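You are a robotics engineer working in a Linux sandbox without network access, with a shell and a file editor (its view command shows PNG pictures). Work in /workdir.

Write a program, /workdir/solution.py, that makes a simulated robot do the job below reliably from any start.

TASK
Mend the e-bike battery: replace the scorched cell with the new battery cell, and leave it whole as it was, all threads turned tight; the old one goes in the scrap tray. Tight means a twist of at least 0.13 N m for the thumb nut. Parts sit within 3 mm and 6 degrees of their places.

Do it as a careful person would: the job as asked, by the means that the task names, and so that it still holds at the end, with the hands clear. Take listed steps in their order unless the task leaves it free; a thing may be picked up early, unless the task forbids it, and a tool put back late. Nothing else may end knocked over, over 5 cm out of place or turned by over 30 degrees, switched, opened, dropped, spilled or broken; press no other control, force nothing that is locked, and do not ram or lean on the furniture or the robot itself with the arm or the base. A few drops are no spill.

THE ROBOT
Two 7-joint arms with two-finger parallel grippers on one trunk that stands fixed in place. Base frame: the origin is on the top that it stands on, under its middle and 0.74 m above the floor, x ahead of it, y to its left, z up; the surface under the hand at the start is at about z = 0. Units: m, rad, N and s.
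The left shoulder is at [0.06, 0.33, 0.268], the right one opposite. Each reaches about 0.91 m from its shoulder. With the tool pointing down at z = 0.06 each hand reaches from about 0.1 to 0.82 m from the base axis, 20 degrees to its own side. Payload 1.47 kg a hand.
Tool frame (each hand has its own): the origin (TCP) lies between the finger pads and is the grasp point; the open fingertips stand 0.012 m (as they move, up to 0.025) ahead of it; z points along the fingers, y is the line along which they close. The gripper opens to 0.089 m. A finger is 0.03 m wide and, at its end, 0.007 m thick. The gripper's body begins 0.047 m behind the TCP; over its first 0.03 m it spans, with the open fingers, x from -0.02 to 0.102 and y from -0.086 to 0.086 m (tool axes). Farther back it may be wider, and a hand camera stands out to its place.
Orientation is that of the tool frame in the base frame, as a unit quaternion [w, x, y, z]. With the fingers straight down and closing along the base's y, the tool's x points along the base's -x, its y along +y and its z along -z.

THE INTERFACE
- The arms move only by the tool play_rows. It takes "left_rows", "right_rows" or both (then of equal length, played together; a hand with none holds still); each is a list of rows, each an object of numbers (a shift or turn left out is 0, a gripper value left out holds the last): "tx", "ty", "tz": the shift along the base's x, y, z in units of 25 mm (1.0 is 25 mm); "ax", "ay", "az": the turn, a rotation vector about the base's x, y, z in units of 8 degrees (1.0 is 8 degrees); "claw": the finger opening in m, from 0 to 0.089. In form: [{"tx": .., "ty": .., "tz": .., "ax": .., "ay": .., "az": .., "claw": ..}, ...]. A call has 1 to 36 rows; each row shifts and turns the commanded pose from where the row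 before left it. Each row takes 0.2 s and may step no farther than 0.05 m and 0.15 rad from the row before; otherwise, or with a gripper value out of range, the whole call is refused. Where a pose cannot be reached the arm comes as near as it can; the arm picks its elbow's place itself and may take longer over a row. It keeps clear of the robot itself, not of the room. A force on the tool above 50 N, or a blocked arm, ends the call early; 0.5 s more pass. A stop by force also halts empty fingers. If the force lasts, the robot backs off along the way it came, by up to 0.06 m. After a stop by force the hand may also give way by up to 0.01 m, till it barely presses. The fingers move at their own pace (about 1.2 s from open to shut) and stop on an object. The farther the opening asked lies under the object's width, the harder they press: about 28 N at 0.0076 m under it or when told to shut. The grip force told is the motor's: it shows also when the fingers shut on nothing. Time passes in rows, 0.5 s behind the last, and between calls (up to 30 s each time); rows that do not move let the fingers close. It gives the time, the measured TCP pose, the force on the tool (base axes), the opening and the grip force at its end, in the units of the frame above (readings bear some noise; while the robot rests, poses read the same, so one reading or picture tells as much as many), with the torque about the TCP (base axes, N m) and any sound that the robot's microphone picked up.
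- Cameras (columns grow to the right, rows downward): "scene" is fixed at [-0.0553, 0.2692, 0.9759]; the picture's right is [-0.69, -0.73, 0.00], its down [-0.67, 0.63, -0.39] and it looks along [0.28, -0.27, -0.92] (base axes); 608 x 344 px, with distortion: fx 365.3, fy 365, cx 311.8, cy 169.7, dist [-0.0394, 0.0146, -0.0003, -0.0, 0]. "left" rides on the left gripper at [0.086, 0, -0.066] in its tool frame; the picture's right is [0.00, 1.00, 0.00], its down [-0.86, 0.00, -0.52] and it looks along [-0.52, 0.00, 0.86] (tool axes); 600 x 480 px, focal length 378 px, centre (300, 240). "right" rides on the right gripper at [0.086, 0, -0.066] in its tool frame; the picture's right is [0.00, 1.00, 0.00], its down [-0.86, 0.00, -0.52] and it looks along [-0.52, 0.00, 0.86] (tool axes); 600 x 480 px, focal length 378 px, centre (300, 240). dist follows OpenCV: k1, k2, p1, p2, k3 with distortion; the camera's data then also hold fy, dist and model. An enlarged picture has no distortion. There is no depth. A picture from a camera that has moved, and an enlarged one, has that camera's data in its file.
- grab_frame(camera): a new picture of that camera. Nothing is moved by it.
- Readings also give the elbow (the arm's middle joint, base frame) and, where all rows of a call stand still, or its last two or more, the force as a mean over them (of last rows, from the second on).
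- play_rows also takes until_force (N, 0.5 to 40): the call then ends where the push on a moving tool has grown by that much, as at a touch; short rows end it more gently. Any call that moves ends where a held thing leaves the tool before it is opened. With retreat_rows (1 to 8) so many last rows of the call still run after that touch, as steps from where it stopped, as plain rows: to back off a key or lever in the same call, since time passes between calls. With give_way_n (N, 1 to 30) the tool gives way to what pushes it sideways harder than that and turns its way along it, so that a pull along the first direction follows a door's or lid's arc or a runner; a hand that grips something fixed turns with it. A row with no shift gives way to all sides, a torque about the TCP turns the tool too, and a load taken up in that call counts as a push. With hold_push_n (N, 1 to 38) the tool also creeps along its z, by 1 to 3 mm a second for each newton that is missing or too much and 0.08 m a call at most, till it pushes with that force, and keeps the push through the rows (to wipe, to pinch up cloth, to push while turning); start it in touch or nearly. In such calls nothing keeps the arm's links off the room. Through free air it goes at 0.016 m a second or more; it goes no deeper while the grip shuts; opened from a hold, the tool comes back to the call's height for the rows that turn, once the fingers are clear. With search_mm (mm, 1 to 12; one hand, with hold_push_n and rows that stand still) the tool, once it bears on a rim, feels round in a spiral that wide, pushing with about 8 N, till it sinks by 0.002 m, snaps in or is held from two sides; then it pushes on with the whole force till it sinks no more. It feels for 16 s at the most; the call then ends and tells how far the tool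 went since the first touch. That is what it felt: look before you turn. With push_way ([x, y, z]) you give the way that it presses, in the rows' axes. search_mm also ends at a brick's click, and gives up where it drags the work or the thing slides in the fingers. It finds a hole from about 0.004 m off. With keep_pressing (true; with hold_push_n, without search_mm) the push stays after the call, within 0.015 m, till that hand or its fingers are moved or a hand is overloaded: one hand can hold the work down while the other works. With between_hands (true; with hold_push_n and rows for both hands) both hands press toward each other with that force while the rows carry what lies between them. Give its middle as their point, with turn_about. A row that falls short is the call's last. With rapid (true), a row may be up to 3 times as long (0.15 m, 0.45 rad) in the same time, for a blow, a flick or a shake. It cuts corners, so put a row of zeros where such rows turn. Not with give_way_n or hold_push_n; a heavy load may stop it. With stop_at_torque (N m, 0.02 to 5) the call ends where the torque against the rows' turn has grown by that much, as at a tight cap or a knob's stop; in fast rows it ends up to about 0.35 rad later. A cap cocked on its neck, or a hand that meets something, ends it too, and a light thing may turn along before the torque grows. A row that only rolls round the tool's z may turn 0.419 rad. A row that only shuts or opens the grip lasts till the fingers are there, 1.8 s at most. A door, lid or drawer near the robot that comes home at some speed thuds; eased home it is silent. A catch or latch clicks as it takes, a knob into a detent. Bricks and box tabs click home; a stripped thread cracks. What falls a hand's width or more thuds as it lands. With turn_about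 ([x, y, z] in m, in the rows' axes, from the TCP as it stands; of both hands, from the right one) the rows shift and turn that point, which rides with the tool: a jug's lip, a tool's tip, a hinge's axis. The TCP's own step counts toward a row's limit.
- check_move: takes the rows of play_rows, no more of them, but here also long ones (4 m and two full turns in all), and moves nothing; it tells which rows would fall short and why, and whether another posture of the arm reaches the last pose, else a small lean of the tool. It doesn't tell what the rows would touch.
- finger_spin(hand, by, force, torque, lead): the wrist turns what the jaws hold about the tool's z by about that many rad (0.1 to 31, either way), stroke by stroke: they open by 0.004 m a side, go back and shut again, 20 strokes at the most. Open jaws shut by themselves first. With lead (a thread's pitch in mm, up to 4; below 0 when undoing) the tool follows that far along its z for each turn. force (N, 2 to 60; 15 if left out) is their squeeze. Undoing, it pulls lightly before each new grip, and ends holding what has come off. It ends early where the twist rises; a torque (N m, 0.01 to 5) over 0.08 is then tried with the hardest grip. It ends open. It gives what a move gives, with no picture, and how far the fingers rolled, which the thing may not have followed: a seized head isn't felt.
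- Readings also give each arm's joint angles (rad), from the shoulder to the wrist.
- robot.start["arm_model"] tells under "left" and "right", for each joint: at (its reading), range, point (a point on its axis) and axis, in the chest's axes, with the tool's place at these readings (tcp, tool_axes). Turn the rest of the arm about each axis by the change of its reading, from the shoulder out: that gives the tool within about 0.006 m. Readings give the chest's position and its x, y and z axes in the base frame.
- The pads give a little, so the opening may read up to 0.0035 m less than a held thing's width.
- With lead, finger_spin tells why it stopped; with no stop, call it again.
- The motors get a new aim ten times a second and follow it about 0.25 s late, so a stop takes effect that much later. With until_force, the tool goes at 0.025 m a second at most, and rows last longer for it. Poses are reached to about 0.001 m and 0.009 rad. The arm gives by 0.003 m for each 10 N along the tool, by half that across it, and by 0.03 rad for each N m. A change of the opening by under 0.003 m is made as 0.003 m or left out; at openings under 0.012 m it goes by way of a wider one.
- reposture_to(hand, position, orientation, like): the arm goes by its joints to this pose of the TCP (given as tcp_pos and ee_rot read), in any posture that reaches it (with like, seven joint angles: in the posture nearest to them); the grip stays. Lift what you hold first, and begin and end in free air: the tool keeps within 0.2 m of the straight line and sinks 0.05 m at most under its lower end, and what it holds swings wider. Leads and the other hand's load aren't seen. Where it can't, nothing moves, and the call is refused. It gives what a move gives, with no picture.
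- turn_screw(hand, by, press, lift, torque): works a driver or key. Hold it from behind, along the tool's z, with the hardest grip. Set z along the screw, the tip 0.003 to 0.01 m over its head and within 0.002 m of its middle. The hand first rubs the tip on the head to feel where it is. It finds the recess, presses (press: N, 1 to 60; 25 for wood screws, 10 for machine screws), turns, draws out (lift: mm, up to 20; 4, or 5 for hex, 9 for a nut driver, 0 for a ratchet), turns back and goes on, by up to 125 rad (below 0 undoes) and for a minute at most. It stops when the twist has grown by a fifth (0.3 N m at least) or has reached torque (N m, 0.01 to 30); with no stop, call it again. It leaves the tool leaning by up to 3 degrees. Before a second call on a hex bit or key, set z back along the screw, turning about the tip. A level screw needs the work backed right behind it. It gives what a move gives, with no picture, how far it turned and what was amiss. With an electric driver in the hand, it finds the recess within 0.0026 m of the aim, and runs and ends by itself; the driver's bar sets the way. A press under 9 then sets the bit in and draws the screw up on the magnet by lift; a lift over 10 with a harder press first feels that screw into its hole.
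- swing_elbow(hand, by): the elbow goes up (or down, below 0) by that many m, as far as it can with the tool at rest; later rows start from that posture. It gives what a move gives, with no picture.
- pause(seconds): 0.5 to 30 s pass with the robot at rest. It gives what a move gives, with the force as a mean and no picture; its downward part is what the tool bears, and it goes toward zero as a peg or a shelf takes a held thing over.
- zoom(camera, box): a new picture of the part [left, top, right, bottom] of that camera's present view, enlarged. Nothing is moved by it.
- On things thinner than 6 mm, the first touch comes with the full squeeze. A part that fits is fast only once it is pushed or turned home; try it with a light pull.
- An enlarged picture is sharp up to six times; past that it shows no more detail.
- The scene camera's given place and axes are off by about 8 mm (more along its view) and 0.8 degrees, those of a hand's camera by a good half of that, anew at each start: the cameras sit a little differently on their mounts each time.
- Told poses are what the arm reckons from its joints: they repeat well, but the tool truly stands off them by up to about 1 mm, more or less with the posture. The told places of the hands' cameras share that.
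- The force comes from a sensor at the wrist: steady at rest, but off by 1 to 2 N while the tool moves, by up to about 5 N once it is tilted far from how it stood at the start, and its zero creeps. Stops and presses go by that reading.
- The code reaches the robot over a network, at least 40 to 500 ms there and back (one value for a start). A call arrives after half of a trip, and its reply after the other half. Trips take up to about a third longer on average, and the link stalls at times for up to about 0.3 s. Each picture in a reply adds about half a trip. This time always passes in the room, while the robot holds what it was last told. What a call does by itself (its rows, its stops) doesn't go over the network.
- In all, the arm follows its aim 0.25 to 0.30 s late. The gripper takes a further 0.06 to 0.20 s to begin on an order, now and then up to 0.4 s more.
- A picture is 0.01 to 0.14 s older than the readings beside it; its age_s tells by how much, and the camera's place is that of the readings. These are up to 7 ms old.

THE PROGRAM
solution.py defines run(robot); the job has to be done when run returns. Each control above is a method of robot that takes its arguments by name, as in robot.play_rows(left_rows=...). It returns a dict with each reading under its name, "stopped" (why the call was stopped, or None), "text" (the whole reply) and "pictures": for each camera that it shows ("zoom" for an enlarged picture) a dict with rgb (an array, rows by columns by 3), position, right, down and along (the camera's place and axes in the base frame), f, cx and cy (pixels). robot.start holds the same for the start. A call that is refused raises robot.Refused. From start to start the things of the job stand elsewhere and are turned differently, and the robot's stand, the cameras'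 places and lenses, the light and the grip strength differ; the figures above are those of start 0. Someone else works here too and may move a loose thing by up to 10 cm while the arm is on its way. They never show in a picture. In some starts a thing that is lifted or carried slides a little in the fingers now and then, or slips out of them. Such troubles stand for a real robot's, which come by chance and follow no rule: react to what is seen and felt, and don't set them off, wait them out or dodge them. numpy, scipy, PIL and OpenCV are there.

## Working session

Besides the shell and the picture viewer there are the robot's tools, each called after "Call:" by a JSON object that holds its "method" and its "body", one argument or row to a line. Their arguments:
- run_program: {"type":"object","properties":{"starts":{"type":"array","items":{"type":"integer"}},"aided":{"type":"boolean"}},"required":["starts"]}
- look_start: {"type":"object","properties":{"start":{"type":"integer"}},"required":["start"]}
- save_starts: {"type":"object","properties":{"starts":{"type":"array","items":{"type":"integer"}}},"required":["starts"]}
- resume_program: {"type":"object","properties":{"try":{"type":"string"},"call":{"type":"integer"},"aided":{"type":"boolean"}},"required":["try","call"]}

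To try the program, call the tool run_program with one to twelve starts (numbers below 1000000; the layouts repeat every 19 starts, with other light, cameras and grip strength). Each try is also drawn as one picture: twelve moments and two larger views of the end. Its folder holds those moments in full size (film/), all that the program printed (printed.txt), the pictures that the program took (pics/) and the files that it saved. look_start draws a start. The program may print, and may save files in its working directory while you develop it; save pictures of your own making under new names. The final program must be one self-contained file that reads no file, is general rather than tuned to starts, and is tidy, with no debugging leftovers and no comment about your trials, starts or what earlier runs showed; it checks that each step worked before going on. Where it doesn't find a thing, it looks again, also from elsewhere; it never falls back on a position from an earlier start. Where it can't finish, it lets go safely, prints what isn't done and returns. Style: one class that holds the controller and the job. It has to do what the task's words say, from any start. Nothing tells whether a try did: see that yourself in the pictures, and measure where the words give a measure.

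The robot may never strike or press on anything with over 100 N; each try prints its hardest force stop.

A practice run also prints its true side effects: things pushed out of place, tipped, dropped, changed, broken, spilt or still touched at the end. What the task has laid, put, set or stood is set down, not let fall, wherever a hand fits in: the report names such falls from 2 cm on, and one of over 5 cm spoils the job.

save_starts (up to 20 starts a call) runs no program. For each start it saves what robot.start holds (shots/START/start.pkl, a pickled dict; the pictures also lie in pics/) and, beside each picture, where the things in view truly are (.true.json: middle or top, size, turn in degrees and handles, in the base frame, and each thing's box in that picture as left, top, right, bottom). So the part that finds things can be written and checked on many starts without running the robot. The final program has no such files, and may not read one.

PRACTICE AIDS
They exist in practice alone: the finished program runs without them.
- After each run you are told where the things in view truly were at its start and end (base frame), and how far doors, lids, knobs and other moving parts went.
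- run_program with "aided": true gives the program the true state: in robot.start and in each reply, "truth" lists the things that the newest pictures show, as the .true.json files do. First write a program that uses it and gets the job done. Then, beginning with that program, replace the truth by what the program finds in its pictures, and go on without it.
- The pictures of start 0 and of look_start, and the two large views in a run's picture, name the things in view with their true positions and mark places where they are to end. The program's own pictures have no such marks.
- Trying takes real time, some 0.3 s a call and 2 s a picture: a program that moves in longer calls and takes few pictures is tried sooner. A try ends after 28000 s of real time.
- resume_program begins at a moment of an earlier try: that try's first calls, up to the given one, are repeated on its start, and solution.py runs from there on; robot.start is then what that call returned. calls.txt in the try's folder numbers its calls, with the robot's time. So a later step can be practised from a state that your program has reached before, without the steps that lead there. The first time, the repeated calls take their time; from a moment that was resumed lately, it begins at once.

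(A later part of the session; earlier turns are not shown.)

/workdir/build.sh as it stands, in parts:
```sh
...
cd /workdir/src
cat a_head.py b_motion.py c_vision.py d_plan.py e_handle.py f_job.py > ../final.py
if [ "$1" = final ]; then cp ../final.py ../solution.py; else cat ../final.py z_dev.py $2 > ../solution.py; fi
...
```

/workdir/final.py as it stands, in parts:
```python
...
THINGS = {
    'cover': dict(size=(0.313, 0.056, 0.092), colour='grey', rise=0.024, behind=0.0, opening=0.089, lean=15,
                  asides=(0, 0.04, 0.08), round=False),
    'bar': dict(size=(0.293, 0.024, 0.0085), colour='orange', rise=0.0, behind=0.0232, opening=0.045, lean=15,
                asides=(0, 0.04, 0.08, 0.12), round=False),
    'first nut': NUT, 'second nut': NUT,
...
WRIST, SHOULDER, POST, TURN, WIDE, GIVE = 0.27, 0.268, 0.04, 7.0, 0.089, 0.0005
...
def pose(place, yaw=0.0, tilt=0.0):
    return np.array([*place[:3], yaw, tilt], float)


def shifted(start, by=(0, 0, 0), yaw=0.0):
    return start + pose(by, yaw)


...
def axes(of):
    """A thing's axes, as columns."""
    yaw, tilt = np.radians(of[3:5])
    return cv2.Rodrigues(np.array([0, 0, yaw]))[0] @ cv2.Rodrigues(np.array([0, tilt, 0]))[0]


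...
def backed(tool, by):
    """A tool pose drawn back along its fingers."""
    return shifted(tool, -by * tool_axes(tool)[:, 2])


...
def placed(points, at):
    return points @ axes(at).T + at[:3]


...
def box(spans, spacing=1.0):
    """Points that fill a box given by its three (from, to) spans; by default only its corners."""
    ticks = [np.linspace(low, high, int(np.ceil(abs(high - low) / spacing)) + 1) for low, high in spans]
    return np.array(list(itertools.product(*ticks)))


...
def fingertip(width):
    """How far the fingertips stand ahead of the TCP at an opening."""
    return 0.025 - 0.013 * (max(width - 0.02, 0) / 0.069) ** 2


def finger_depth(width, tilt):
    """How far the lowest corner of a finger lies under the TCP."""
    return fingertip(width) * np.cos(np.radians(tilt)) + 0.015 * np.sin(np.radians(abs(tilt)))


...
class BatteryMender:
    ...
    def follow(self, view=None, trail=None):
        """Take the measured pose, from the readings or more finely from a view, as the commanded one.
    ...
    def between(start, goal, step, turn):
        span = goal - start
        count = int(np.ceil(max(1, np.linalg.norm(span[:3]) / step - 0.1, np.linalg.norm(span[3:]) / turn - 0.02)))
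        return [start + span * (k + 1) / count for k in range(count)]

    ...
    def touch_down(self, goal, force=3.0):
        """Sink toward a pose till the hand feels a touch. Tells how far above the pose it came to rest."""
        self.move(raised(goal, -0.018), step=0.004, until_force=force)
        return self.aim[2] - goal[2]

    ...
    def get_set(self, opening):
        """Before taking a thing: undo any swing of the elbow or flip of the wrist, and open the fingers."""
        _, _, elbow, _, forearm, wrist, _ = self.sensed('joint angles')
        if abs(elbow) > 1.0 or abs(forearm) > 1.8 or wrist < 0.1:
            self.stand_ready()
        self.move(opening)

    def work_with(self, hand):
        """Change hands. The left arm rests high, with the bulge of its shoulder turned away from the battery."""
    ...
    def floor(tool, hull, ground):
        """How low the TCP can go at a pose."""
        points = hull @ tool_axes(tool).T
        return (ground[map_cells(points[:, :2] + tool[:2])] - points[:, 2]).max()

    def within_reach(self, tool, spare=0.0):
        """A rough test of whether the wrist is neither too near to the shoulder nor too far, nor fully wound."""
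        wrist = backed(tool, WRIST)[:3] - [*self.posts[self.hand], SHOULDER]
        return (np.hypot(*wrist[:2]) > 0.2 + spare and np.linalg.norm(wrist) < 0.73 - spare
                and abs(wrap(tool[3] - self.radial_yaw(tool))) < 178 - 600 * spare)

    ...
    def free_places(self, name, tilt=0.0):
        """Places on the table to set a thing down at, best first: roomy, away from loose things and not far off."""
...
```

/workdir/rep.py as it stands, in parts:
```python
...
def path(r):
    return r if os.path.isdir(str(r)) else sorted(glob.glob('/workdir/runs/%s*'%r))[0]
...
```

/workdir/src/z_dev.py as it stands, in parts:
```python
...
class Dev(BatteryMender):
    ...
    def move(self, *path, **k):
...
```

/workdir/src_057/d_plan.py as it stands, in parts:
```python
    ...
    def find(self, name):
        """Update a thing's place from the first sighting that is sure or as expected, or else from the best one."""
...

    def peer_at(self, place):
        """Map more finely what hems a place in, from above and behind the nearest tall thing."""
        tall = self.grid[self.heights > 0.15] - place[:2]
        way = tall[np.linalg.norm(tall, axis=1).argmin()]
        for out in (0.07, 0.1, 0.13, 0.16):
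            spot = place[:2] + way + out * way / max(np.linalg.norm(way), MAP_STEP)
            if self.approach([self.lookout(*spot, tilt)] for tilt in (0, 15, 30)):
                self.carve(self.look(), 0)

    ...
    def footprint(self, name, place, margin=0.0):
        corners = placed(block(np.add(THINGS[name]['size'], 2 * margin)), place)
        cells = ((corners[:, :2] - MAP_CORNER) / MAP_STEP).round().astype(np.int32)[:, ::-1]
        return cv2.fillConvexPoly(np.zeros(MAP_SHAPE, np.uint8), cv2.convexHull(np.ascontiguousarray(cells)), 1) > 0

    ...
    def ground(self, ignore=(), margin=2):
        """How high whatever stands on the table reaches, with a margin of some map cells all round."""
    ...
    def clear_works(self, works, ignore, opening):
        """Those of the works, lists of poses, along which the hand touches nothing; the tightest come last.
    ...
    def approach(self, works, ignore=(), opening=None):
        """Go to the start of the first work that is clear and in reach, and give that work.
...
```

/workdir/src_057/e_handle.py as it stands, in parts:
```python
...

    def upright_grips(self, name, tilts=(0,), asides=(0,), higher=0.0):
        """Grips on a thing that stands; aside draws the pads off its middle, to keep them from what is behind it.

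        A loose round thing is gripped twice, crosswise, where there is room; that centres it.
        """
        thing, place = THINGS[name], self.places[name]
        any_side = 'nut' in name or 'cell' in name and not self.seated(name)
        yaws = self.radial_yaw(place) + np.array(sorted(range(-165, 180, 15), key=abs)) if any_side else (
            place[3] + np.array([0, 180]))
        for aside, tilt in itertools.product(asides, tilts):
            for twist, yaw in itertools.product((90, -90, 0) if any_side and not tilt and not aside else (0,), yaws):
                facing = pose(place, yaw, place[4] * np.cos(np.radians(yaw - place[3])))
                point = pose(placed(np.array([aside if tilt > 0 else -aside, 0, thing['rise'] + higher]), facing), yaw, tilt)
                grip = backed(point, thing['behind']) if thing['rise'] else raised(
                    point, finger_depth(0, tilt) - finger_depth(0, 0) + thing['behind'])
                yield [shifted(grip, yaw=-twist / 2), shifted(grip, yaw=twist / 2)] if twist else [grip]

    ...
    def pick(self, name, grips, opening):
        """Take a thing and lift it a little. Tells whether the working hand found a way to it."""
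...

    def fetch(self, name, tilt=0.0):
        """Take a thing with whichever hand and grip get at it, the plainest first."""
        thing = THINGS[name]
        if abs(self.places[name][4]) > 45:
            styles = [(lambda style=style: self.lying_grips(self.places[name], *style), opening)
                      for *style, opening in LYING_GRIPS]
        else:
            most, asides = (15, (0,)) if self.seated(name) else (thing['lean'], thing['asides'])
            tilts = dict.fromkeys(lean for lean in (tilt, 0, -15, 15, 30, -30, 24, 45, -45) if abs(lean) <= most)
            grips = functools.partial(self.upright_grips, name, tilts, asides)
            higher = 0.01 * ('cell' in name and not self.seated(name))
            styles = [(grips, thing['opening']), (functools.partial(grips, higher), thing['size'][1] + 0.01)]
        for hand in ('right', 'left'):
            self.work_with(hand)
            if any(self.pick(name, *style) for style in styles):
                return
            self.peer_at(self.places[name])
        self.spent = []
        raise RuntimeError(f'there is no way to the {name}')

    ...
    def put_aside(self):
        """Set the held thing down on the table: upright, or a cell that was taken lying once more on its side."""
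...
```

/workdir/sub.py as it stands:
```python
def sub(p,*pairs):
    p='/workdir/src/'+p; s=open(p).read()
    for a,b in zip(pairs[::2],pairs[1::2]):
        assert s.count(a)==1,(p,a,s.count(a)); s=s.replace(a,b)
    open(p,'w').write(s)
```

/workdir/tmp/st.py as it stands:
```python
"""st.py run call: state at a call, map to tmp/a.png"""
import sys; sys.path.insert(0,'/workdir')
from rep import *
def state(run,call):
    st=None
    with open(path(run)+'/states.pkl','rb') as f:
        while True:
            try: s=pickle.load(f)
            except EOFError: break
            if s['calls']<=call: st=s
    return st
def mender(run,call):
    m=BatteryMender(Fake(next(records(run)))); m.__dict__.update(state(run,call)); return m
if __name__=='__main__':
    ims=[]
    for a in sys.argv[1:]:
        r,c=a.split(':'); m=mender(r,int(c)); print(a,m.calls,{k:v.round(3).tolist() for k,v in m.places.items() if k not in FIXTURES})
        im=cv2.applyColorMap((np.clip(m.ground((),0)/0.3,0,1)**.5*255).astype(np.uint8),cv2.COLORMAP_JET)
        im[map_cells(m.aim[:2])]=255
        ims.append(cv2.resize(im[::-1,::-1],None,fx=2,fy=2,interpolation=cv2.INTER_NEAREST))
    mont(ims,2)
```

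```bash
cd /workdir; cat > tmp/f1.py <<'E'
import sys; sys.path.insert(0,'/workdir'); sys.path.insert(0,'/workdir/tmp')
from st import *
import collections
m=mender('058_start313',365)
print(m.hand)
m.reachable=lambda p: True
oc=m.clear; cnt=collections.Counter(); n=[0]
def clear(path,hull,ground):
    r=oc(path,hull,ground); cnt[(len(path),r)]+=1
    if len(path)==2:
        n[0]+=1
        if n[0]%8==0: print(path[1].round(3), [(m.within_reach(t), round(m.floor(t,hull,ground)-t[2],3)) for t in path])
    return r
m.clear=clear
for p in itertools.islice(m.free_places('new cell',-90),10): print(p.round(3))
print(cnt)
E
python tmp/f1.py
```

```text
right
[   0.11     0.067    0.03  -239.965   60.   ] [(np.True_, np.float64(0.193)), (np.True_, np.float64(0.244))]
[   0.11     0.037    0.033 -239.965   45.   ] [(np.True_, np.float64(0.159)), (np.True_, np.float64(0.254))]
[  0.096   0.054   0.034 -44.965 -35.   ] [(np.True_, np.float64(0.197)), (np.True_, np.float64(0.269))]
[   0.096    0.064    0.03  -224.965   60.   ] [(np.True_, np.float64(0.169)), (np.True_, np.float64(0.264))]
[  0.565  -0.399   0.033 -74.965  45.   ] [(np.True_, np.float64(0.932)), (np.True_, np.float64(0.947))]
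[  0.555  -0.399   0.03  -74.965  60.   ] [(np.True_, np.float64(0.951)), (np.True_, np.float64(0.976))]
[  0.57   -0.387   0.033 -59.965  45.   ] [(np.True_, np.float64(0.925)), (np.True_, np.float64(0.947))]
[   0.64    -0.22     0.033 -269.965   45.   ] [(np.True_, np.float64(0.229)), (np.True_, np.float64(0.247))]
[  0.56   -0.4     0.033 -89.965  45.   ] [(np.True_, np.float64(0.932)), (np.True_, np.float64(0.953))]
[  0.565  -0.389   0.03  -74.965  60.   ] [(np.True_, np.float64(0.951)), (np.True_, np.float64(0.976))]
[   0.59    -0.397    0.034 -239.965  -35.   ] [(np.True_, np.float64(0.922)), (np.True_, np.float64(0.988))]
[  0.55   -0.39    0.033 -89.965  45.   ] [(np.True_, np.float64(0.919)), (np.True_, np.float64(0.947))]
[   0.555   -0.399    0.033 -104.965   45.   ] [(np.True_, np.float64(0.932)), (np.True_, np.float64(0.953))]
[   0.66    -0.25     0.033 -269.965   45.   ] [(np.True_, np.float64(0.893)), (np.True_, np.float64(0.95))]
[  0.66   -0.27    0.034 -89.965 -35.   ] [(np.True_, np.float64(0.876)), (np.True_, np.float64(0.942))]
[  0.66   -0.32    0.03  -89.965  60.   ] [(np.True_, np.float64(0.936)), (np.True_, np.float64(0.964))]
[  0.66   -0.39    0.033 -89.965  45.   ] [(np.True_, np.float64(0.925)), (np.True_, np.float64(0.95))]
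[  0.66   -0.36    0.033 -89.965  45.   ] [(np.True_, np.float64(0.897)), (np.True_, np.float64(0.95))]
[   0.66    -0.38     0.034 -269.965  -35.   ] [(np.True_, np.float64(0.922)), (np.True_, np.float64(0.988))]
[   0.54    -0.397    0.03  -119.965   60.   ] [(np.True_, np.float64(0.931)), (np.True_, np.float64(0.97))]
[   0.54    -0.387    0.033 -119.965   45.   ] [(np.True_, np.float64(0.885)), (np.True_, np.float64(0.953))]
[   0.52    -0.387    0.034 -299.965  -35.   ] [(np.True_, np.float64(0.879)), (np.True_, np.float64(0.932))]
[   0.51    -0.387    0.03  -119.965   60.   ] [(np.True_, np.float64(0.925)), (np.True_, np.float64(0.919))]
[   0.536   -0.394    0.033 -134.965   45.   ] [(np.True_, np.float64(0.842)), (np.True_, np.float64(0.95))]
[   0.516   -0.394    0.034 -314.965  -35.   ] [(np.True_, np.float64(0.771)), (np.True_, np.float64(0.278))]
Counter({(1, False): 1260, (1, True): 219, (2, False): 206})
```

```bash
cd /workdir; cat tmp/s1.py; python tmp/s1.py | cut -c1-200 | tail -70
```

```text
import glob,re,sys
for d in sorted(glob.glob('runs/0[3-9]*/log.txt')):
    L=open(d).read().split('\n'); out=open(d.replace('log.txt','printed.txt')).read().strip()[:60]
    t0=None; inj=-99
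    for i,l in enumerate(L):
        p=l.split()
        if len(p)<3 or not p[0].isdigit(): continue
        if 'INJECT' in l: inj=int(p[0])
        if '< pick = True' in l or 'comes_off = True' in l: t0=float(p[1])
        if 'held thing left' in l and int(p[0])-inj>3:
            nm=next((re.search('RAISED the (.*) slipped',m) for m in L[i:i+6] if 'slipped' in m),None)
            at=re.search(r'at (\[.*?\])',l).group(1); row=re.search(r'play (\d+).*stopped in row (\d+)',l)
            rec=[m for m in L[i:i+60] if '< spot' in m]
            print(d[5:-8],p[0],nm and nm.group(1),'dt %.0f'%(float(p[1])-(t0 or 0)),row and row.group(2)+'/'+row.group(1),at,'|',out[:50])
039_start198 152 bar dt 37 5/5 [0.2749, 0.08, 0.1272] | The battery is mended.
039_start202 51 cover dt 3 12/16 [0.3164, 0.154, 0.1316] | The battery is mended.
039_start202 290 old cell dt 4 15/22 [0.1789, -0.0563, 0.1408] | The battery is mended.
039_start202 488 new cell dt 12 11/26 [0.1191, 0.1224, 0.1805] | The battery is mended.
042_start211 52 cover dt 5 18/36 [0.3237, -0.179, 0.1315] | The battery is mended.
042_start211 198 new cell dt 29 3/3 [0.1283, -0.0194, 0.1264] | The battery is mended.
042_start211 257 new cell dt 23 3/3 [0.3997, -0.3394, 0.0841] | The battery is mended.
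042_start213 151 bar dt 3 11/14 [0.1408, 0.0921, 0.0609] | Stopped because there is no way to the bar. Not do
042_start214 254 bar dt 2 6/23 [0.516, -0.0817, 0.116] | The battery is mended.
045_start229 246 bar dt 34 5/5 [0.3907, 0.0101, 0.0497] | The battery is mended.
045_start229 335 first nut dt 2 8/17 [0.1955, 0.0223, 0.0718] | The battery is mended.
045_start233 198 new cell dt 3 9/13 [0.3085, 0.142, 0.1804] | The battery is mended.
046_start245 88 first nut dt 3 1/29 [0.2759, -0.1074, 0.1453] | Stopped because the second nut does not go into it
046_start246 204 new cell dt 1 1/12 [0.2334, 0.1968, 0.1047] | The battery is mended.
046_start248 49 cover dt 8 34/36 [0.4029, -0.3643, 0.1285] | The battery is mended.
048_start255 85 first nut dt 2 4/4 [0.2747, -0.0572, 0.1445] | The battery is mended.
048_start255 285 second nut dt 42 20/20 [0.5499, -0.3699, 0.0475] | The battery is mended.
049_start256 129 second nut dt 8 19/36 [0.1865, 0.011, 0.07] | CRASH  calls')
                           ^^^^^^^^
049_start266 176 old cell dt 5 18/30 [0.1599, -0.0328, 0.1102] | CRASH  calls')
                           ^^^^^^^^
049_start266 309 second nut dt 7 27/36 [0.2745, -0.0787, 0.0815] | CRASH  calls')
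                           ^^^^^^^^
049_start266 355 second nut dt 2 5/32 [0.2989, -0.1679, 0.0689] | CRASH  calls')
                           ^^^^^^^^
051_start273 410 second nut dt 50 4/22 [0.1746, 0.2664, 0.1749] | Stopped because the right arm fell short. Not done
051_start273 447 second nut dt 79 3/18 [0.175, 0.2666, 0.1739] | Stopped because the right arm fell short. Not done
051_start284 198 new cell dt 3 9/15 [0.2353, 0.1059, 0.1485] | The battery is mended.
053_start256 129 second nut dt 6 13/36 [0.2013, 0.1127, 0.0705] | Stopped because the cells cannot be looked at. Not
053_start262 91 first nut dt 7 18/18 [0.1108, 0.0992, 0.0486] | The battery is mended.
053_start262 261 second nut dt 23 3/3 [0.3205, 0.2367, 0.0847] | The battery is mended.
053_start262 614 first nut dt 3 None [0.1288, 0.1244, 0.0791] | The battery is mended.
053_start266 217 new cell dt 5 10/35 [0.1234, 0.127, 0.111] | Stopped because there is no way to the second nut.
053_start266 285 new cell dt 4 12/21 [0.2732, -0.0121, 0.135] | Stopped because there is no way to the second nut.
053_start266 374 second nut dt 18 33/36 [0.1371, 0.0883, 0.1453] | Stopped because there is no way to the second nut.
053_start266 580 second nut dt 7 27/36 [0.2597, -0.0187, 0.1276] | Stopped because there is no way to the second nut.
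053_start273 361 second nut dt 3 9/13 [0.4873, -0.1304, 0.0453] | The battery is mended.
053_start285 208 new cell dt 6 17/36 [0.0823, 0.1217, 0.3035] | Stopped because there is no room for the new cell.
053_start286 425 None dt 39 1/1 [0.383, 0.167, 0.0325] | Stopped because the fingers missed the second nut.
053_start286 470 None dt 38 1/1 [0.3815, 0.1685, 0.0314] | Stopped because the fingers missed the second nut.
053_start286 560 None dt 38 1/1 [0.3827, 0.1682, 0.0348] | Stopped because the fingers missed the second nut.
053_start286 608 None dt 41 1/1 [0.3819, 0.1666, 0.0313] | Stopped because the fingers missed the second nut.
053_start286 655 None dt 40 3/25 [0.3807, 0.1684, 0.1051] | Stopped because the fingers missed the second nut.
053_start288 258 second nut dt 5 14/17 [0.1495, 0.0018, 0.0973] | The battery is mended.
053_start288 508 first nut dt 29 1/1 [0.1738, -0.0361, 0.0504] | The battery is mended.
053_start289 214 new cell dt 12 12/21 [0.2729, 0.2495, 0.1307] | The battery is mended.
053_start289 277 new cell dt 3 10/16 [0.2619, 0.1478, 0.1789] | The battery is mended.
053_start289 482 second nut dt 8 30/34 [0.2557, 0.2755, 0.138] | The battery is mended.
053_start289 575 first nut dt 4 10/10 [0.3298, 0.2006, 0.0479] | The battery is mended.
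053_start292 381 second nut dt 9 28/36 [0.3099, 0.0008, 0.0898] | The battery is mended.
053_start292 428 second nut dt 48 2/2 [0.2684, 0.1183, 0.04] | The battery is mended.
054_start256 51 cover dt 2 7/26 [0.2804, 0.1077, 0.2002] | The battery is mended.
054_start256 105 first nut dt 5 9/36 [0.2243, -0.0664, 0.0847] | The battery is mended.
054_start256 123 first nut dt 11 6/9 [0.5925, -0.326, 0.0427] | The battery is mended.
054_start266 290 second nut dt 26 3/3 [0.3128, 0.1911, 0.0827] | The battery is mended.
054_start266 308 second nut dt 3 6/21 [0.3019, 0.235, 0.069] | The battery is mended.
054_start266 564 cover dt 4 15/36 [0.3877, -0.2595, 0.1286] | The battery is mended.
054_start293 345 second nut dt 6 13/36 [0.3789, -0.3298, 0.0685] | The battery is mended.
054_start293 360 second nut dt 23 1/1 [0.4014, -0.3492, 0.0492] | The battery is mended.
054_start294 129 second nut dt 9 28/36 [0.1835, -0.0411, 0.0695] | The battery is mended.
054_start294 647 first nut dt 13 11/19 [0.1955, 0.0868, 0.112] | The battery is mended.
054_start294 671 first nut dt 14 17/18 [0.1595, 0.1205, 0.0912] | The battery is mended.
054_start294 695 first nut dt 6 7/14 [0.2016, 0.068, 0.094] | The battery is mended.
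054_start298 215 new cell dt 6 16/36 [0.1802, 0.4703, 0.1499] | The battery is mended.
054_start298 463 second nut dt 9 25/32 [0.2845, 0.2429, 0.0818] | The battery is mended.
054_start298 478 second nut dt 28 3/3 [0.2869, 0.1914, 0.0876] | The battery is mended.
057_start266 636 second nut dt 14 7/36 [0.2829, 0.1904, 0.1197] | The battery is mended.
058_start302 173 old cell dt 4 13/14 [0.1713, -0.0598, 0.1455] | The battery is mended.
058_start302 330 first nut dt 8 14/31 [0.3559, -0.2638, 0.042] | The battery is mended.
058_start302 470 first nut dt 5 15/20 [0.3543, -0.2797, 0.0453] | The battery is mended.
```

```bash
cd /workdir; python tmp/st.py 058_start304:303 058_start308:191 058_start312:335 058_start311:557
```

```text
058_start304:303 303 {'tray': [0.176, -0.211, 0.013, -69.506, 0.0], 'cover': [0.432, -0.279, 0.046, -149.765, 0.0], 'first nut': [0.33, -0.169, 0.006, -180.0, 0.0], 'second nut': [0.321, 0.211, 0.006, 0.0, 0.0], 'old cell': [0.177, -0.21, 0.039, -180.0, 0.0], 'new cell': [0.226, 0.092, 0.044, -90.112, 0.0], 'bar': [0.168, 0.076, 0.004, -94.486, 0.0]}
058_start308:191 191 {'tray': [0.339, -0.077, 0.013, -93.838, 0.0], 'new cell': [0.4, 0.372, 0.035, -180.0, 0.0], 'cover': [0.38, -0.261, 0.046, -180.89, 0.0], 'first nut': [0.22, -0.071, 0.006, -180.0, 0.0], 'second nut': [0.335, 0.418, 0.006, 0.0, 0.0], 'bar': [0.17, 0.119, 0.004, -90.692, 0.0]}
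058_start312:335 335 {'tray': [0.256, -0.247, 0.013, -81.976, 0.0], 'cover': [0.14, 0.07, 0.046, -90.467, 0.0], 'first nut': [0.389, -0.3, 0.006, -180.0, 0.0], 'second nut': [0.351, -0.39, 0.006, -180.0, 0.0], 'old cell': [0.257, -0.246, 0.039, -180.0, 0.0], 'new cell': [0.275, 0.092, 0.042, -89.978, 0.0], 'bar': [0.216, 0.071, 0.004, -94.251, 0.0]}
058_start311:557 491 {'tray': [0.141, -0.153, 0.013, -112.281, 0.0], 'cover': [0.33, -0.207, 0.046, -90.559, 0.0], 'first nut': [0.279, 0.049, 0.006, -180.0, 0.0], 'old cell': [0.139, -0.158, 0.039, -180.0, 0.0], 'new cell': [0.176, 0.141, 0.044, -90.058, 0.0], 'bar': [0.176, 0.13, 0.083, -90.0, 0.0]}
```

View /workdir/tmp/a.png

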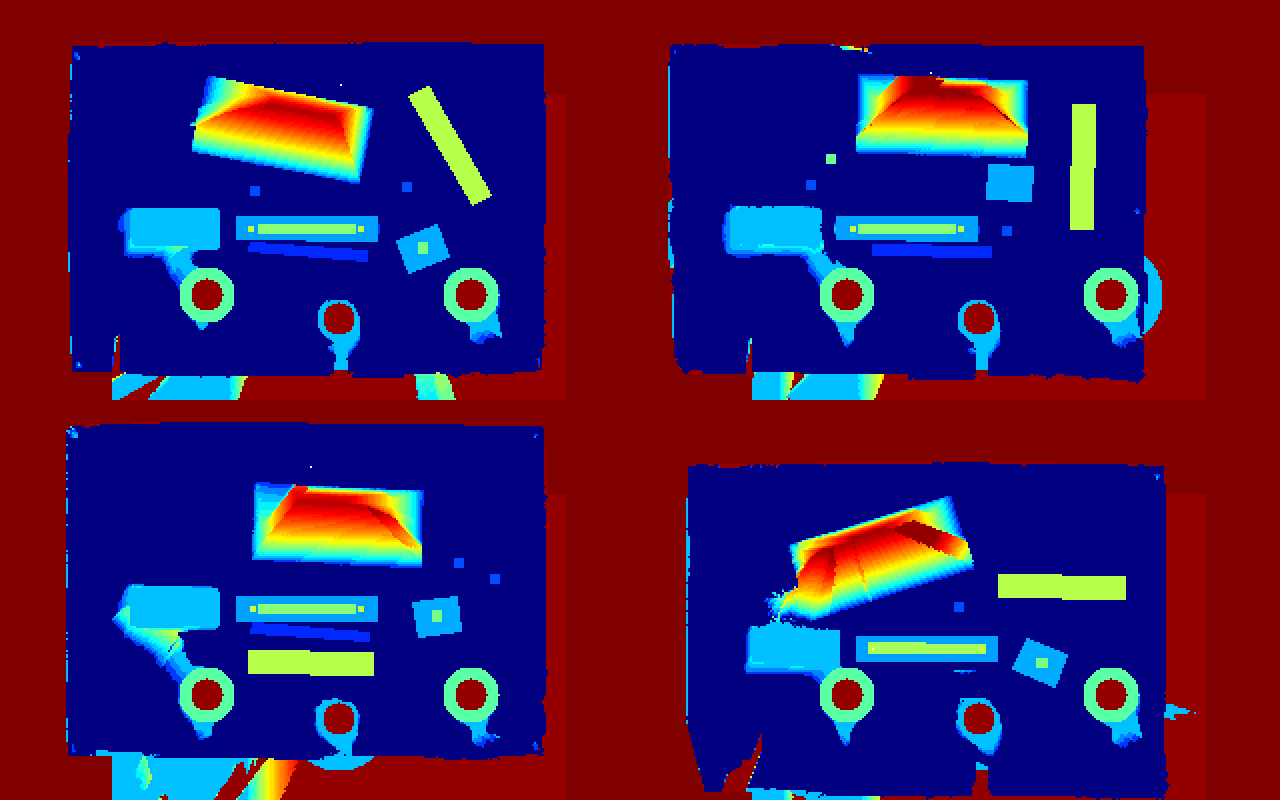

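```bash
cd /workdir; cat > tmp/e38.py <<'E'
from sub import sub
sub('d_plan.py', '''        """Map more finely what hems a place in, from above and behind the nearest tall thing."""
        tall = self.grid[self.heights > 0.15] - place[:2]
        way = tall[np.linalg.norm(tall, axis=1).argmin()]
        for out in (0.07, 0.1, 0.13, 0.16):
''', '''        """Map more finely a tall thing that hems a place in, from above and behind it."""
        tall = self.grid[(self.heights > 0.15) & (self.grid[..., 0] > 0.25)] - place[:2]
        way = tall[np.linalg.norm(tall, axis=1).argmin()]
        for out in (0.07, 0.1, 0.13, 0.16) if np.linalg.norm(way) < 0.15 else ():
''')
sub('e_handle.py', '''    def upright_grips(self, name, tilts=(0,), asides=(0,), higher=0.0):
''', '''    def upright_grips(self, name, tilts=(0,), asides=(0,), higher=0.0, place=None):
''', '''        thing, place = THINGS[name], self.places[name]
        any_side''', '''        thing, place = THINGS[name], self.places[name] if place is None else place
        any_side''',
'''    def fetch(self, name, tilt=0.0):
''', '''    def drag_works(self, name):
        """Ways to press on a flat thing and drag it over the bare table to where a grip gets at it, the shortest first."""
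        thing, place = THINGS[name], self.places[name]
        hull, near, roomy = self.hull(thing['opening']), self.ground((name,), 0), self.ground((name,), 3)
        for step in sorted(box([(-0.14, 0.14), (-0.14, 0.14), (0, 0)], 0.02), key=np.linalg.norm):
            goal = shifted(place, step)
            if (not any(near[self.footprint(name, at, -0.005)].any() for at in self.between(place, goal, 0.02, TURN))
                    and any(self.clear(grips, hull, roomy) for grips in self.upright_grips(name, asides=thing['asides'], place=goal))):
                for tilt, turn in itertools.product((0, 20, -20, 35), range(0, 360, 45)):
                    press = pose((*place[:2], thing['size'][2] + finger_depth(0, tilt)), place[3] + turn, tilt)
                    press = shifted(press, (place - placed(np.array([0, 0, -fingertip(0)]), press).tolist()[:3] + [0, 0])[:3] * [1, 1, 0])
                    yield [backed(press, 0.08), press, shifted(press, step), backed(shifted(press, step), 0.08)]

    def drag_clear(self, name):
        """Drag a flat thing out of a tight place under the shut fingertips."""
        if THINGS[name]['size'][2] > 0.02 or self.places[name][2] > THINGS[name]['size'][2]:
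            return
        self.get_set(0.0)
        work = self.approach(self.drag_works(name), (name,))
        if work:
            _, press, end, out = work
            self.touch_down(press)
            self.move(pose((*end[:2], self.aim[2]), *end[3:]), step=0.005, slack=1, hold_push_n=5, push_way=[0, 0, -1])
            self.follow()
            self.move(out, WIDE)
            self.places[name] = self.places[name] + end - press
            self.find(name)

    def fetch(self, name, tilt=0.0):
''', '''        for hand in ('right', 'left'):
            self.work_with(hand)
            if any(self.pick(name, *style) for style in styles):
                return
            self.peer_at(self.places[name])
''', '''        for hand, remedy in (('right', self.peer_at), ('left', self.peer_at), ('right', self.drag_clear)):
            self.work_with(hand)
            if any(self.pick(name, *style) for style in styles):
                return
            remedy(name)
''')
sub('e_handle.py', '''                    press = pose((*place[:2], thing['size'][2] + finger_depth(0, tilt)), place[3] + turn, tilt)
                    press = shifted(press, (place - placed(np.array([0, 0, -fingertip(0)]), press).tolist()[:3] + [0, 0])[:3] * [1, 1, 0])
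''', '''                    tip = pose((*place[:2], thing['size'][2]), place[3] + turn, tilt)
                    press = backed(shifted(tip, -0.015 * np.sign(tilt) * axes(tip)[:, 0]), fingertip(0))
''')
sub('d_plan.py', '''    def peer_at(self, place):
        """Map more finely a tall thing that hems a place in, from above and behind it."""
''', '''    def peer_at(self, name):
        """Map more finely a tall thing that hems another in, from above and behind it."""
        place = self.places[name]
''')
E
PYTHONPATH=. python tmp/e38.py; ./build.sh; cat > tmp/f1.py <<'E'
import sys; sys.path.insert(0,'/workdir'); sys.path.insert(0,'/workdir/tmp')
from st import *
import time
for tilt in (0,20,-20):
    tip=pose((0,0,0),0,tilt); press = backed(shifted(tip, -0.015 * np.sign(tilt) * axes(tip)[:, 0]), fingertip(0)); print(press, finger_depth(0,tilt))
for r,c in (('058_start304',303),('058_start308',191),('058_start312',335),('042_start213',400)):
    try: m=mender(r,c)
    except Exception as e: print(r,e); continue
    m.hand='right'; m.reading=dict(m.reading); t=time.time(); print(r,m.calls,m.places['bar'].round(3))
    for w in itertools.islice(m.clear_works(m.drag_works('bar'),('bar',),0.0),3): print('  ',w[1].round(3),w[2].round(3),'%.1f'%(time.time()-t))
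E
python tmp/f1.py
```

```text
1593 final.py
[0.    0.    0.025 0.    0.   ] 0.025
[-0.0055  0.      0.0286  0.     20.    ] 0.028622617669532745
[  0.0055   0.       0.0286   0.     -20.    ] 0.028622617669532745
058_start304 303 [  0.168   0.076   0.004 -94.486   0.   ]
   [ 0.168  0.076  0.034 -4.486  0.   ] [ 0.122  0.067  0.034 -4.486  0.   ] 0.1
   [   0.168    0.076    0.033 -184.486    0.   ] [   0.122    0.067    0.033 -184.486    0.   ] 0.1
   [ 0.168  0.076  0.034 -4.486  0.   ] [ 0.122  0.085  0.034 -4.486  0.   ] 0.1
058_start308 191 [  0.17    0.119   0.004 -90.692   0.   ]
   [ 0.17   0.119  0.034 -0.692  0.   ] [ 0.161  0.091  0.034 -0.692  0.   ] 0.1
   [   0.17     0.119    0.034 -180.692    0.   ] [   0.161    0.091    0.034 -180.692    0.   ] 0.1
   [ 0.164  0.119  0.037 -0.692 20.   ] [ 0.155  0.091  0.037 -0.692 20.   ] 0.1
058_start312 335 [  0.216   0.071   0.004 -94.251   0.   ]
   [ 0.21   0.071  0.037 -4.251 20.   ] [ 0.201 -0.032  0.037 -4.251 20.   ] 0.1
042_start213 265 [  0.157   0.11    0.004 -89.935   0.   ]
   [0.157 0.11  0.034 0.065 0.   ] [0.166 0.082 0.034 0.065 0.   ] 0.1
   [   0.157    0.11     0.034 -179.935    0.   ] [   0.166    0.082    0.034 -179.935    0.   ] 0.1
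   [ 0.152  0.11   0.037  0.065 20.   ] [ 0.161  0.082  0.037  0.065 20.   ] 0.1
```

```bash
cd /workdir; cat > tmp/e39.py <<'E'
from sub import sub
sub('e_handle.py', '''            goal = shifted(place, step)
            if (not any(near[self.footprint(name, at, -0.005)].any() for at in self.between(place, goal, 0.02, TURN))
                    and any(self.clear(grips, hull, roomy) for grips in self.upright_grips(name, asides=thing['asides'], place=goal))):
''', '''            goal = shifted(place, step)
            grips = self.upright_grips(name, asides=thing['asides'][:3], place=goal)
            if (not any(near[self.footprint(name, at, -0.005)].any() for at in self.between(place, goal, 0.02, TURN))
                    and any(self.clear(grip, hull, roomy) for grip in grips)):
''')
E
PYTHONPATH=. python tmp/e39.py; sed -i 's/^INJECT = .*/INJECT = 0.0/' src/z_dev.py; ./build.sh; python tmp/f1.py; cat > tmp/body.py <<'E'
m.work_with('right'); m.drag_clear('bar'); m.fetch('bar'); m.put_aside()
E
python res.py 058_start308 191 tmp/body.py
```

```text
1594 final.py
[0.    0.    0.025 0.    0.   ] 0.025
[-0.0055  0.      0.0286  0.     20.    ] 0.028622617669532745
[  0.0055   0.       0.0286   0.     -20.    ] 0.028622617669532745
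058_start304 303 [  0.168   0.076   0.004 -94.486   0.   ]
   [ 0.168  0.076  0.034 -4.486  0.   ] [ 0.122  0.067  0.034 -4.486  0.   ] 0.1
   [   0.168    0.076    0.033 -184.486    0.   ] [   0.122    0.067    0.033 -184.486    0.   ] 0.1
   [ 0.168  0.076  0.034 -4.486  0.   ] [ 0.122  0.085  0.034 -4.486  0.   ] 0.1
058_start308 191 [  0.17    0.119   0.004 -90.692   0.   ]
   [ 0.17   0.119  0.034 -0.692  0.   ] [ 0.123  0.109  0.034 -0.692  0.   ] 0.1
   [   0.17     0.119    0.034 -180.692    0.   ] [   0.123    0.109    0.034 -180.692    0.   ] 0.1
   [ 0.164  0.119  0.037 -0.692 20.   ] [ 0.118  0.109  0.037 -0.692 20.   ] 0.1
058_start312 335 [  0.216   0.071   0.004 -94.251   0.   ]
042_start213 265 [  0.157   0.11    0.004 -89.935   0.   ]
   [  0.157   0.11    0.034 -89.935   0.   ] [  0.11    0.101   0.034 -89.935   0.   ] 0.1
   [  0.157   0.11    0.034 -44.935   0.   ] [  0.11    0.101   0.034 -44.935   0.   ] 0.1
   [0.157 0.11  0.034 0.065 0.   ] [0.11  0.101 0.034 0.065 0.   ] 0.1
1594 final.py
state at call 191 step 4
```

Call:
{"method": "resume_program", "body": {
  "try": "058_start308",
  "call": 191,
  "aided": true
}}

```text
start 308: the program ran to its end; ended at 402 s after 19 calls; force stops 0; side effects: pack rail is still touched; picture: runs/059_start308/film.png
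truly, at the start (base frame, m): battery cell middle [0.4, 0.372, 0.035], turned 24.0 degrees; battery cover middle [0.225, 0.18, 0.06], turned -90.0 degrees; pack scrap top [0.341, -0.077, 0.004], turned -94.0 degrees; battery leaflet middle [0.507, 0.091, 0.133], turned -92.0 degrees; cell block middle [0.225, 0.51, 0.011], turned -90.0 degrees; scrap tray middle [0.341, -0.077, 0.013], turned -94.0 degrees
truly, at the end (base frame, m): battery cell middle [0.225, 0.288, 0.043], turned -90.0 degrees; battery cell middle [0.4, 0.372, 0.035], turned 24.0 degrees; battery cell middle [0.225, 0.096, 0.043], turned -90.0 degrees; battery cell middle [0.225, 0.072, 0.043], turned -90.0 degrees; contact rail middle [0.135, 0.023, 0.004], turned -97.0 degrees; thumb nut middle [0.334, 0.416, 0.01], turned 162.0 degrees; thumb nut middle [0.22, -0.071, 0.007], turned -3.0 degrees; battery cover middle [0.38, -0.261, 0.046], turned 179.0 degrees; pack scrap top [0.341, -0.077, 0.004], turned -94.0 degrees; scrap tray middle [0.341, -0.077, 0.013], turned -94.0 degrees; battery leaflet middle [0.507, 0.091, 0.133], turned -92.0 degrees; cell block middle [0.225, 0.51, 0.011], turned -90.0 degrees
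CRASH e fingers met something on the way to the {name}')
    ~~~~~~~~~^^^^^^^^^^^^^^^^^^^^^^^^^^^^^^^^^^^^^^^^^^^^^^^^^^^^^^^^^^^^^^^^^^^^^^^^^^^^^^^^^^^^^^^^^^^^^^^^^^^^
  File "solution.py", line 1064, in must
    raise RuntimeError(trouble)
RuntimeError: the fingers met something on the way to the bar
```

```bash
cd /workdir; head -50 runs/059_start308/log.txt | cut -c1-330
```

```text
 191  363.9 > work_with right
 192  365.9  repo 0 {'position': [0.38, 0.33, 0.38], 'like': [0.0, -0.5, 0.0, 2.1, 0.0, 1.5, 0.0]} aim [  0.6159  0.1212  0.36  -200.6793  29.997 ] at [0.3795, 0.3301, 0.3802] w 0.0335 g 0.0 F [-0.1, 0.2, 0.5] J [-0.0,-0.5,0.0,2.1,0.0,1.6,-0.0] 
 193  369.0  repo 0 {'position': [0.408, 0.457, 0.56], 'like': [1.75, -0.1, -2.1, 0.9, 0.0, 2.25, 0.0]} aim [  0.38  0.33  0.38 -180.   0. ] at [0.4077, 0.4567, 0.5603] w 0.0335 g 0.1 F [0.0, 0.4, -0.2] J [1.5,0.1,-2.0,1.1,0.1,2.1,-0.1] 
 194  369.9  repo 0 {'position': [0.38, -0.33, 0.38], 'like': [0.0, -0.5, 0.0, 2.1, 0.0, 1.5, 0.0]} aim [  0.3798  -0.3304  0.3801 -179.9998  -0.2292] at [0.3798, -0.3304, 0.3801] w 0.034 g 0.0 F [0.0, 0.0, 0.0] J [0.0,-0.5,-0.0,2.1,-0.0,1.6,0.0] 
 195  371.3 play 1  aim [  0.38  -0.33  0.38 -180.   0. ] at [0.3798, -0.3304, 0.3801] w 0.0 g 22.0 F [-0.1, -0.1, -0.1] J [0.0,-0.5,-0.0,2.1,-0.0,1.6,0.0] 
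 195  371.3 > approach ~ [bar]
 197  378.1  play 30  aim [ 0.17  0.1185 0.1135 -0.6923 0.  ] at [0.169, 0.1205, 0.1155] w 0.0 g 22.8 F [-0.2, -0.2, 0.0] J [0.9,0.1,0.4,2.2,-0.1,0.8,-1.7] 
 197  378.1 < approach = [[ 0.17  0.1185 0.1135 -0.6923 0.  ], [ 0.17  0.1185 0.0335 -0.6923 0.  ], [ 0.1233 0.1092 0.0335 -0.6923 0.  ], [ 0.1233 0.1092 0.1135 -0.6923 0.  ]] 
 198  383.4  play 25 {'until_force': 3.0} aim [ 0.17  0.1185 0.0155 -0.6923 0.  ] at [0.1698, 0.1204, 0.0333] w 0.0 g 22.6 F [0.1, 0.3, 0.6] J [1.0,0.3,0.4,2.3,-0.2,0.6,-1.6] !! stopped in row 23 (right hand): the force on the tool changed by as much as was asked; the commanded pose now lies on the row's line, as far along as th
 198  383.4 < touch_down [ 0.17  0.1185 0.0335 -0.6923 0.  ] = -0.0002 
 199  386.0 play 10 {'hold_push_n': 5, 'push_way': [0, 0, -1]} aim [ 0.1233 0.1092 0.0333 -0.6923 0.  ] at [0.1223, 0.1094, 0.0332] w 0.0 g 21.7 F [0.7, 1.0, 4.4] J [1.0,0.3,0.4,2.3,-0.2,0.5,-1.5] 
 200  388.4 play 3  aim [ 0.1233 0.1092 0.1135 -0.6923 0.  ] at [0.1237, 0.1086, 0.111] w 0.0888 g 0.1 F [-0.1, 0.0, 0.2] J [1.0,0.1,0.5,2.3,-0.1,0.8,-1.7] 
 200  388.4 > find bar
 201  388.4   < fit bar [<view 201>] [ 0.1233  0.1052  0.0043 -96.    0.  ] = [[ 0.124  0.1082  0.0043 -96.9443  0.  ], 0.875] 
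 201  388.4   < fit bar [<view 201>] [ 0.1113  0.0052  0.0043 -96.    0.  ] = [[ 0.1113  0.0039  0.0043 -96.9345  0.  ], 0.1667] 
 201  388.4   < fit bar [<view 201>] [ 0.1353  0.2052  0.0043 -96.    0.  ] = [[ 0.1356  0.2034  0.0043 -96.947  0.  ], 0.1667] 
 201  388.4   < fit bar [<view 201>] [ 0.1233  0.1092  0.0043 -90.6923  0.  ] = [[ 0.124  0.1082  0.0043 -96.9443  0.  ], 0.875] 
 201  388.4   < fit bar [<view 201>] [ 0.124  0.1082  0.0043 -96.9443  0.  ] = [[ 0.124  0.1082  0.0043 -96.9444  0.  ], 0.875] 
 201  388.4   < fit bar [<view 201>] [ 0.1183  0.0621  0.0043 -96.9345  0.  ] = [[ 0.1182  0.0606  0.0043 -96.9404  0.  ], 0.25] 
 201  388.4   < fit bar [<view 201>] [ 0.1238  0.1064  0.0043 -96.947  0.  ] = [[ 0.124  0.1082  0.0043 -96.9443  0.  ], 0.875] 
 201  388.4  < spot bar [<view 201>] [ 0.1233  0.1092  0.0043 -90.6923  0.  ] 0.14 = [[ 0.124  0.1082  0.0043 -96.9443  0.  ], 0.875] (1.2s)
 201  388.4  > work_with right
 201  388.4 > fetch bar
 201  388.4  > work_with right
 201  388.4  > pick bar ~ 0.045
 202  391.5   play 1  aim [ 0.1235 0.1088 0.1111 -0.8206 0.3095] at [0.1237, 0.1086, 0.1109] w 0.0444 g 0.0 F [-0.1, 0.0, 0.2] J [1.0,0.1,0.5,2.3,-0.1,0.8,-1.7] 
 202  391.5   > approach ~ [bar]
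 204  395.9    play 18  aim [ 0.1179  0.0585  0.1875 -96.9443  0.  ] at [0.1175, 0.0584, 0.1878] w 0.0444 g 0.0 F [0.1, -0.1, 0.0] J [0.9,-0.2,0.5,2.4,0.1,1.0,-0.1] 
 204  395.9   < approach = [[ 0.1179  0.0585  0.1875 -96.9443  0.  ], [ 0.124  0.1082  0.1374 -96.9443  0.  ], [ 0.124  0.1082  0.0274 -96.9443  0.  ], [ 0.124  0.1082  0.0494 -96.9443  0.  ], [ 0.124  0.1082  0.0494 -96.9443  0.  ]] 
 204  395.9   > find bar
 205  395.9    TRUTH battery cell [0.4, 0.372, 0.035] 24.0 0
 205  395.9    TRUTH battery cell [0.225, 0.144, 0.043] -90.0 0
 205  395.9    TRUTH battery cell [0.225, 0.12, 0.043] -90.0 180
 205  395.9    TRUTH battery cell [0.225, 0.096, 0.043] -90.0 0
 205  395.9    TRUTH battery cell [0.225, 0.072, 0.043] -90.0 180
 205  395.9    TRUTH contact rail [0.124, 0.108, 0.005] -97.0 0
 205  395.9    TRUTH thumb nut [0.22, -0.071, 0.007] -3.0 0
 205  395.9    TRUTH battery cover [0.38, -0.261, 0.046] 179.0 0
 205  395.9    TRUTH scrap tray [0.341, -0.077, 0.013] -94.0 0
 205  395.9    TRUTH battery leaflet [0.507, 0.091, 0.133] -92.0 0
 205  395.9     < fit bar [<view 205>] [ 0.124  0.1042  0.0043 -96.    0.  ] = [[ 0.1238  0.108  0.0043 -97.0175  0.  ], 0.9894] 
 205  395.9     < fit bar [<view 205>] [  0.14   0.2042  0.0043 -100.    0.  ] = [[ 0.1354  0.2032  0.0043 -96.9062  0.  ], 0] 
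 205  395.9     < fit bar [<view 205>] [ 0.124  0.1082  0.0043 -96.9443  0.  ] = [[ 0.1238  0.108  0.0043 -97.0175  0.  ], 0.9894] 
 205  395.9     < fit bar [<view 205>] [ 0.1238  0.108  0.0043 -97.0175  0.  ] = [[ 0.1238  0.108  0.0043 -97.0175  0.  ], 0.9894] 
 205  395.9     < fit bar [<view 205>] [ 0.1236  0.1062  0.0043 -96.9062  0.  ] = [[ 0.1238  0.108  0.0043 -97.0175  0.  ], 0.9894] 
 205  395.9     < fit bar [<view 205>] [ 0.1238  0.108  0.0043 -97.0175  0.  ] = [[ 0.1238  0.108  0.0043 -97.0175  0.  ], 0.9894] 
 205  395.9    < spot bar [<view 205>] [ 0.124  0.1082  0.0043 -96.9443  0.  ] 0.14 = [[ 0.1238  0.108  0.0043 -97.0175  0.  ], 0.9894] (1.2s)
 205  395.9    > work_with right
 207  398.4   play 2  aim [ 0.1238  0.108  0.1374 -97.0175  0.  ] at [0.1234, 0.1077, 0.1377] w 0.0444 g 0.1 F [-0.1, 0.3, 0.7] J [0.8,0.0,0.6,2.3,-0.0,0.8,-0.0] 
 208  398.4   < fit bar [<view 208>] [ 0.1238  0.108  0.0043 -97.0175  0.  ] = [[ 0.1238  0.1079  0.0043 -97.0628  0.  ], 0.9916] 
```

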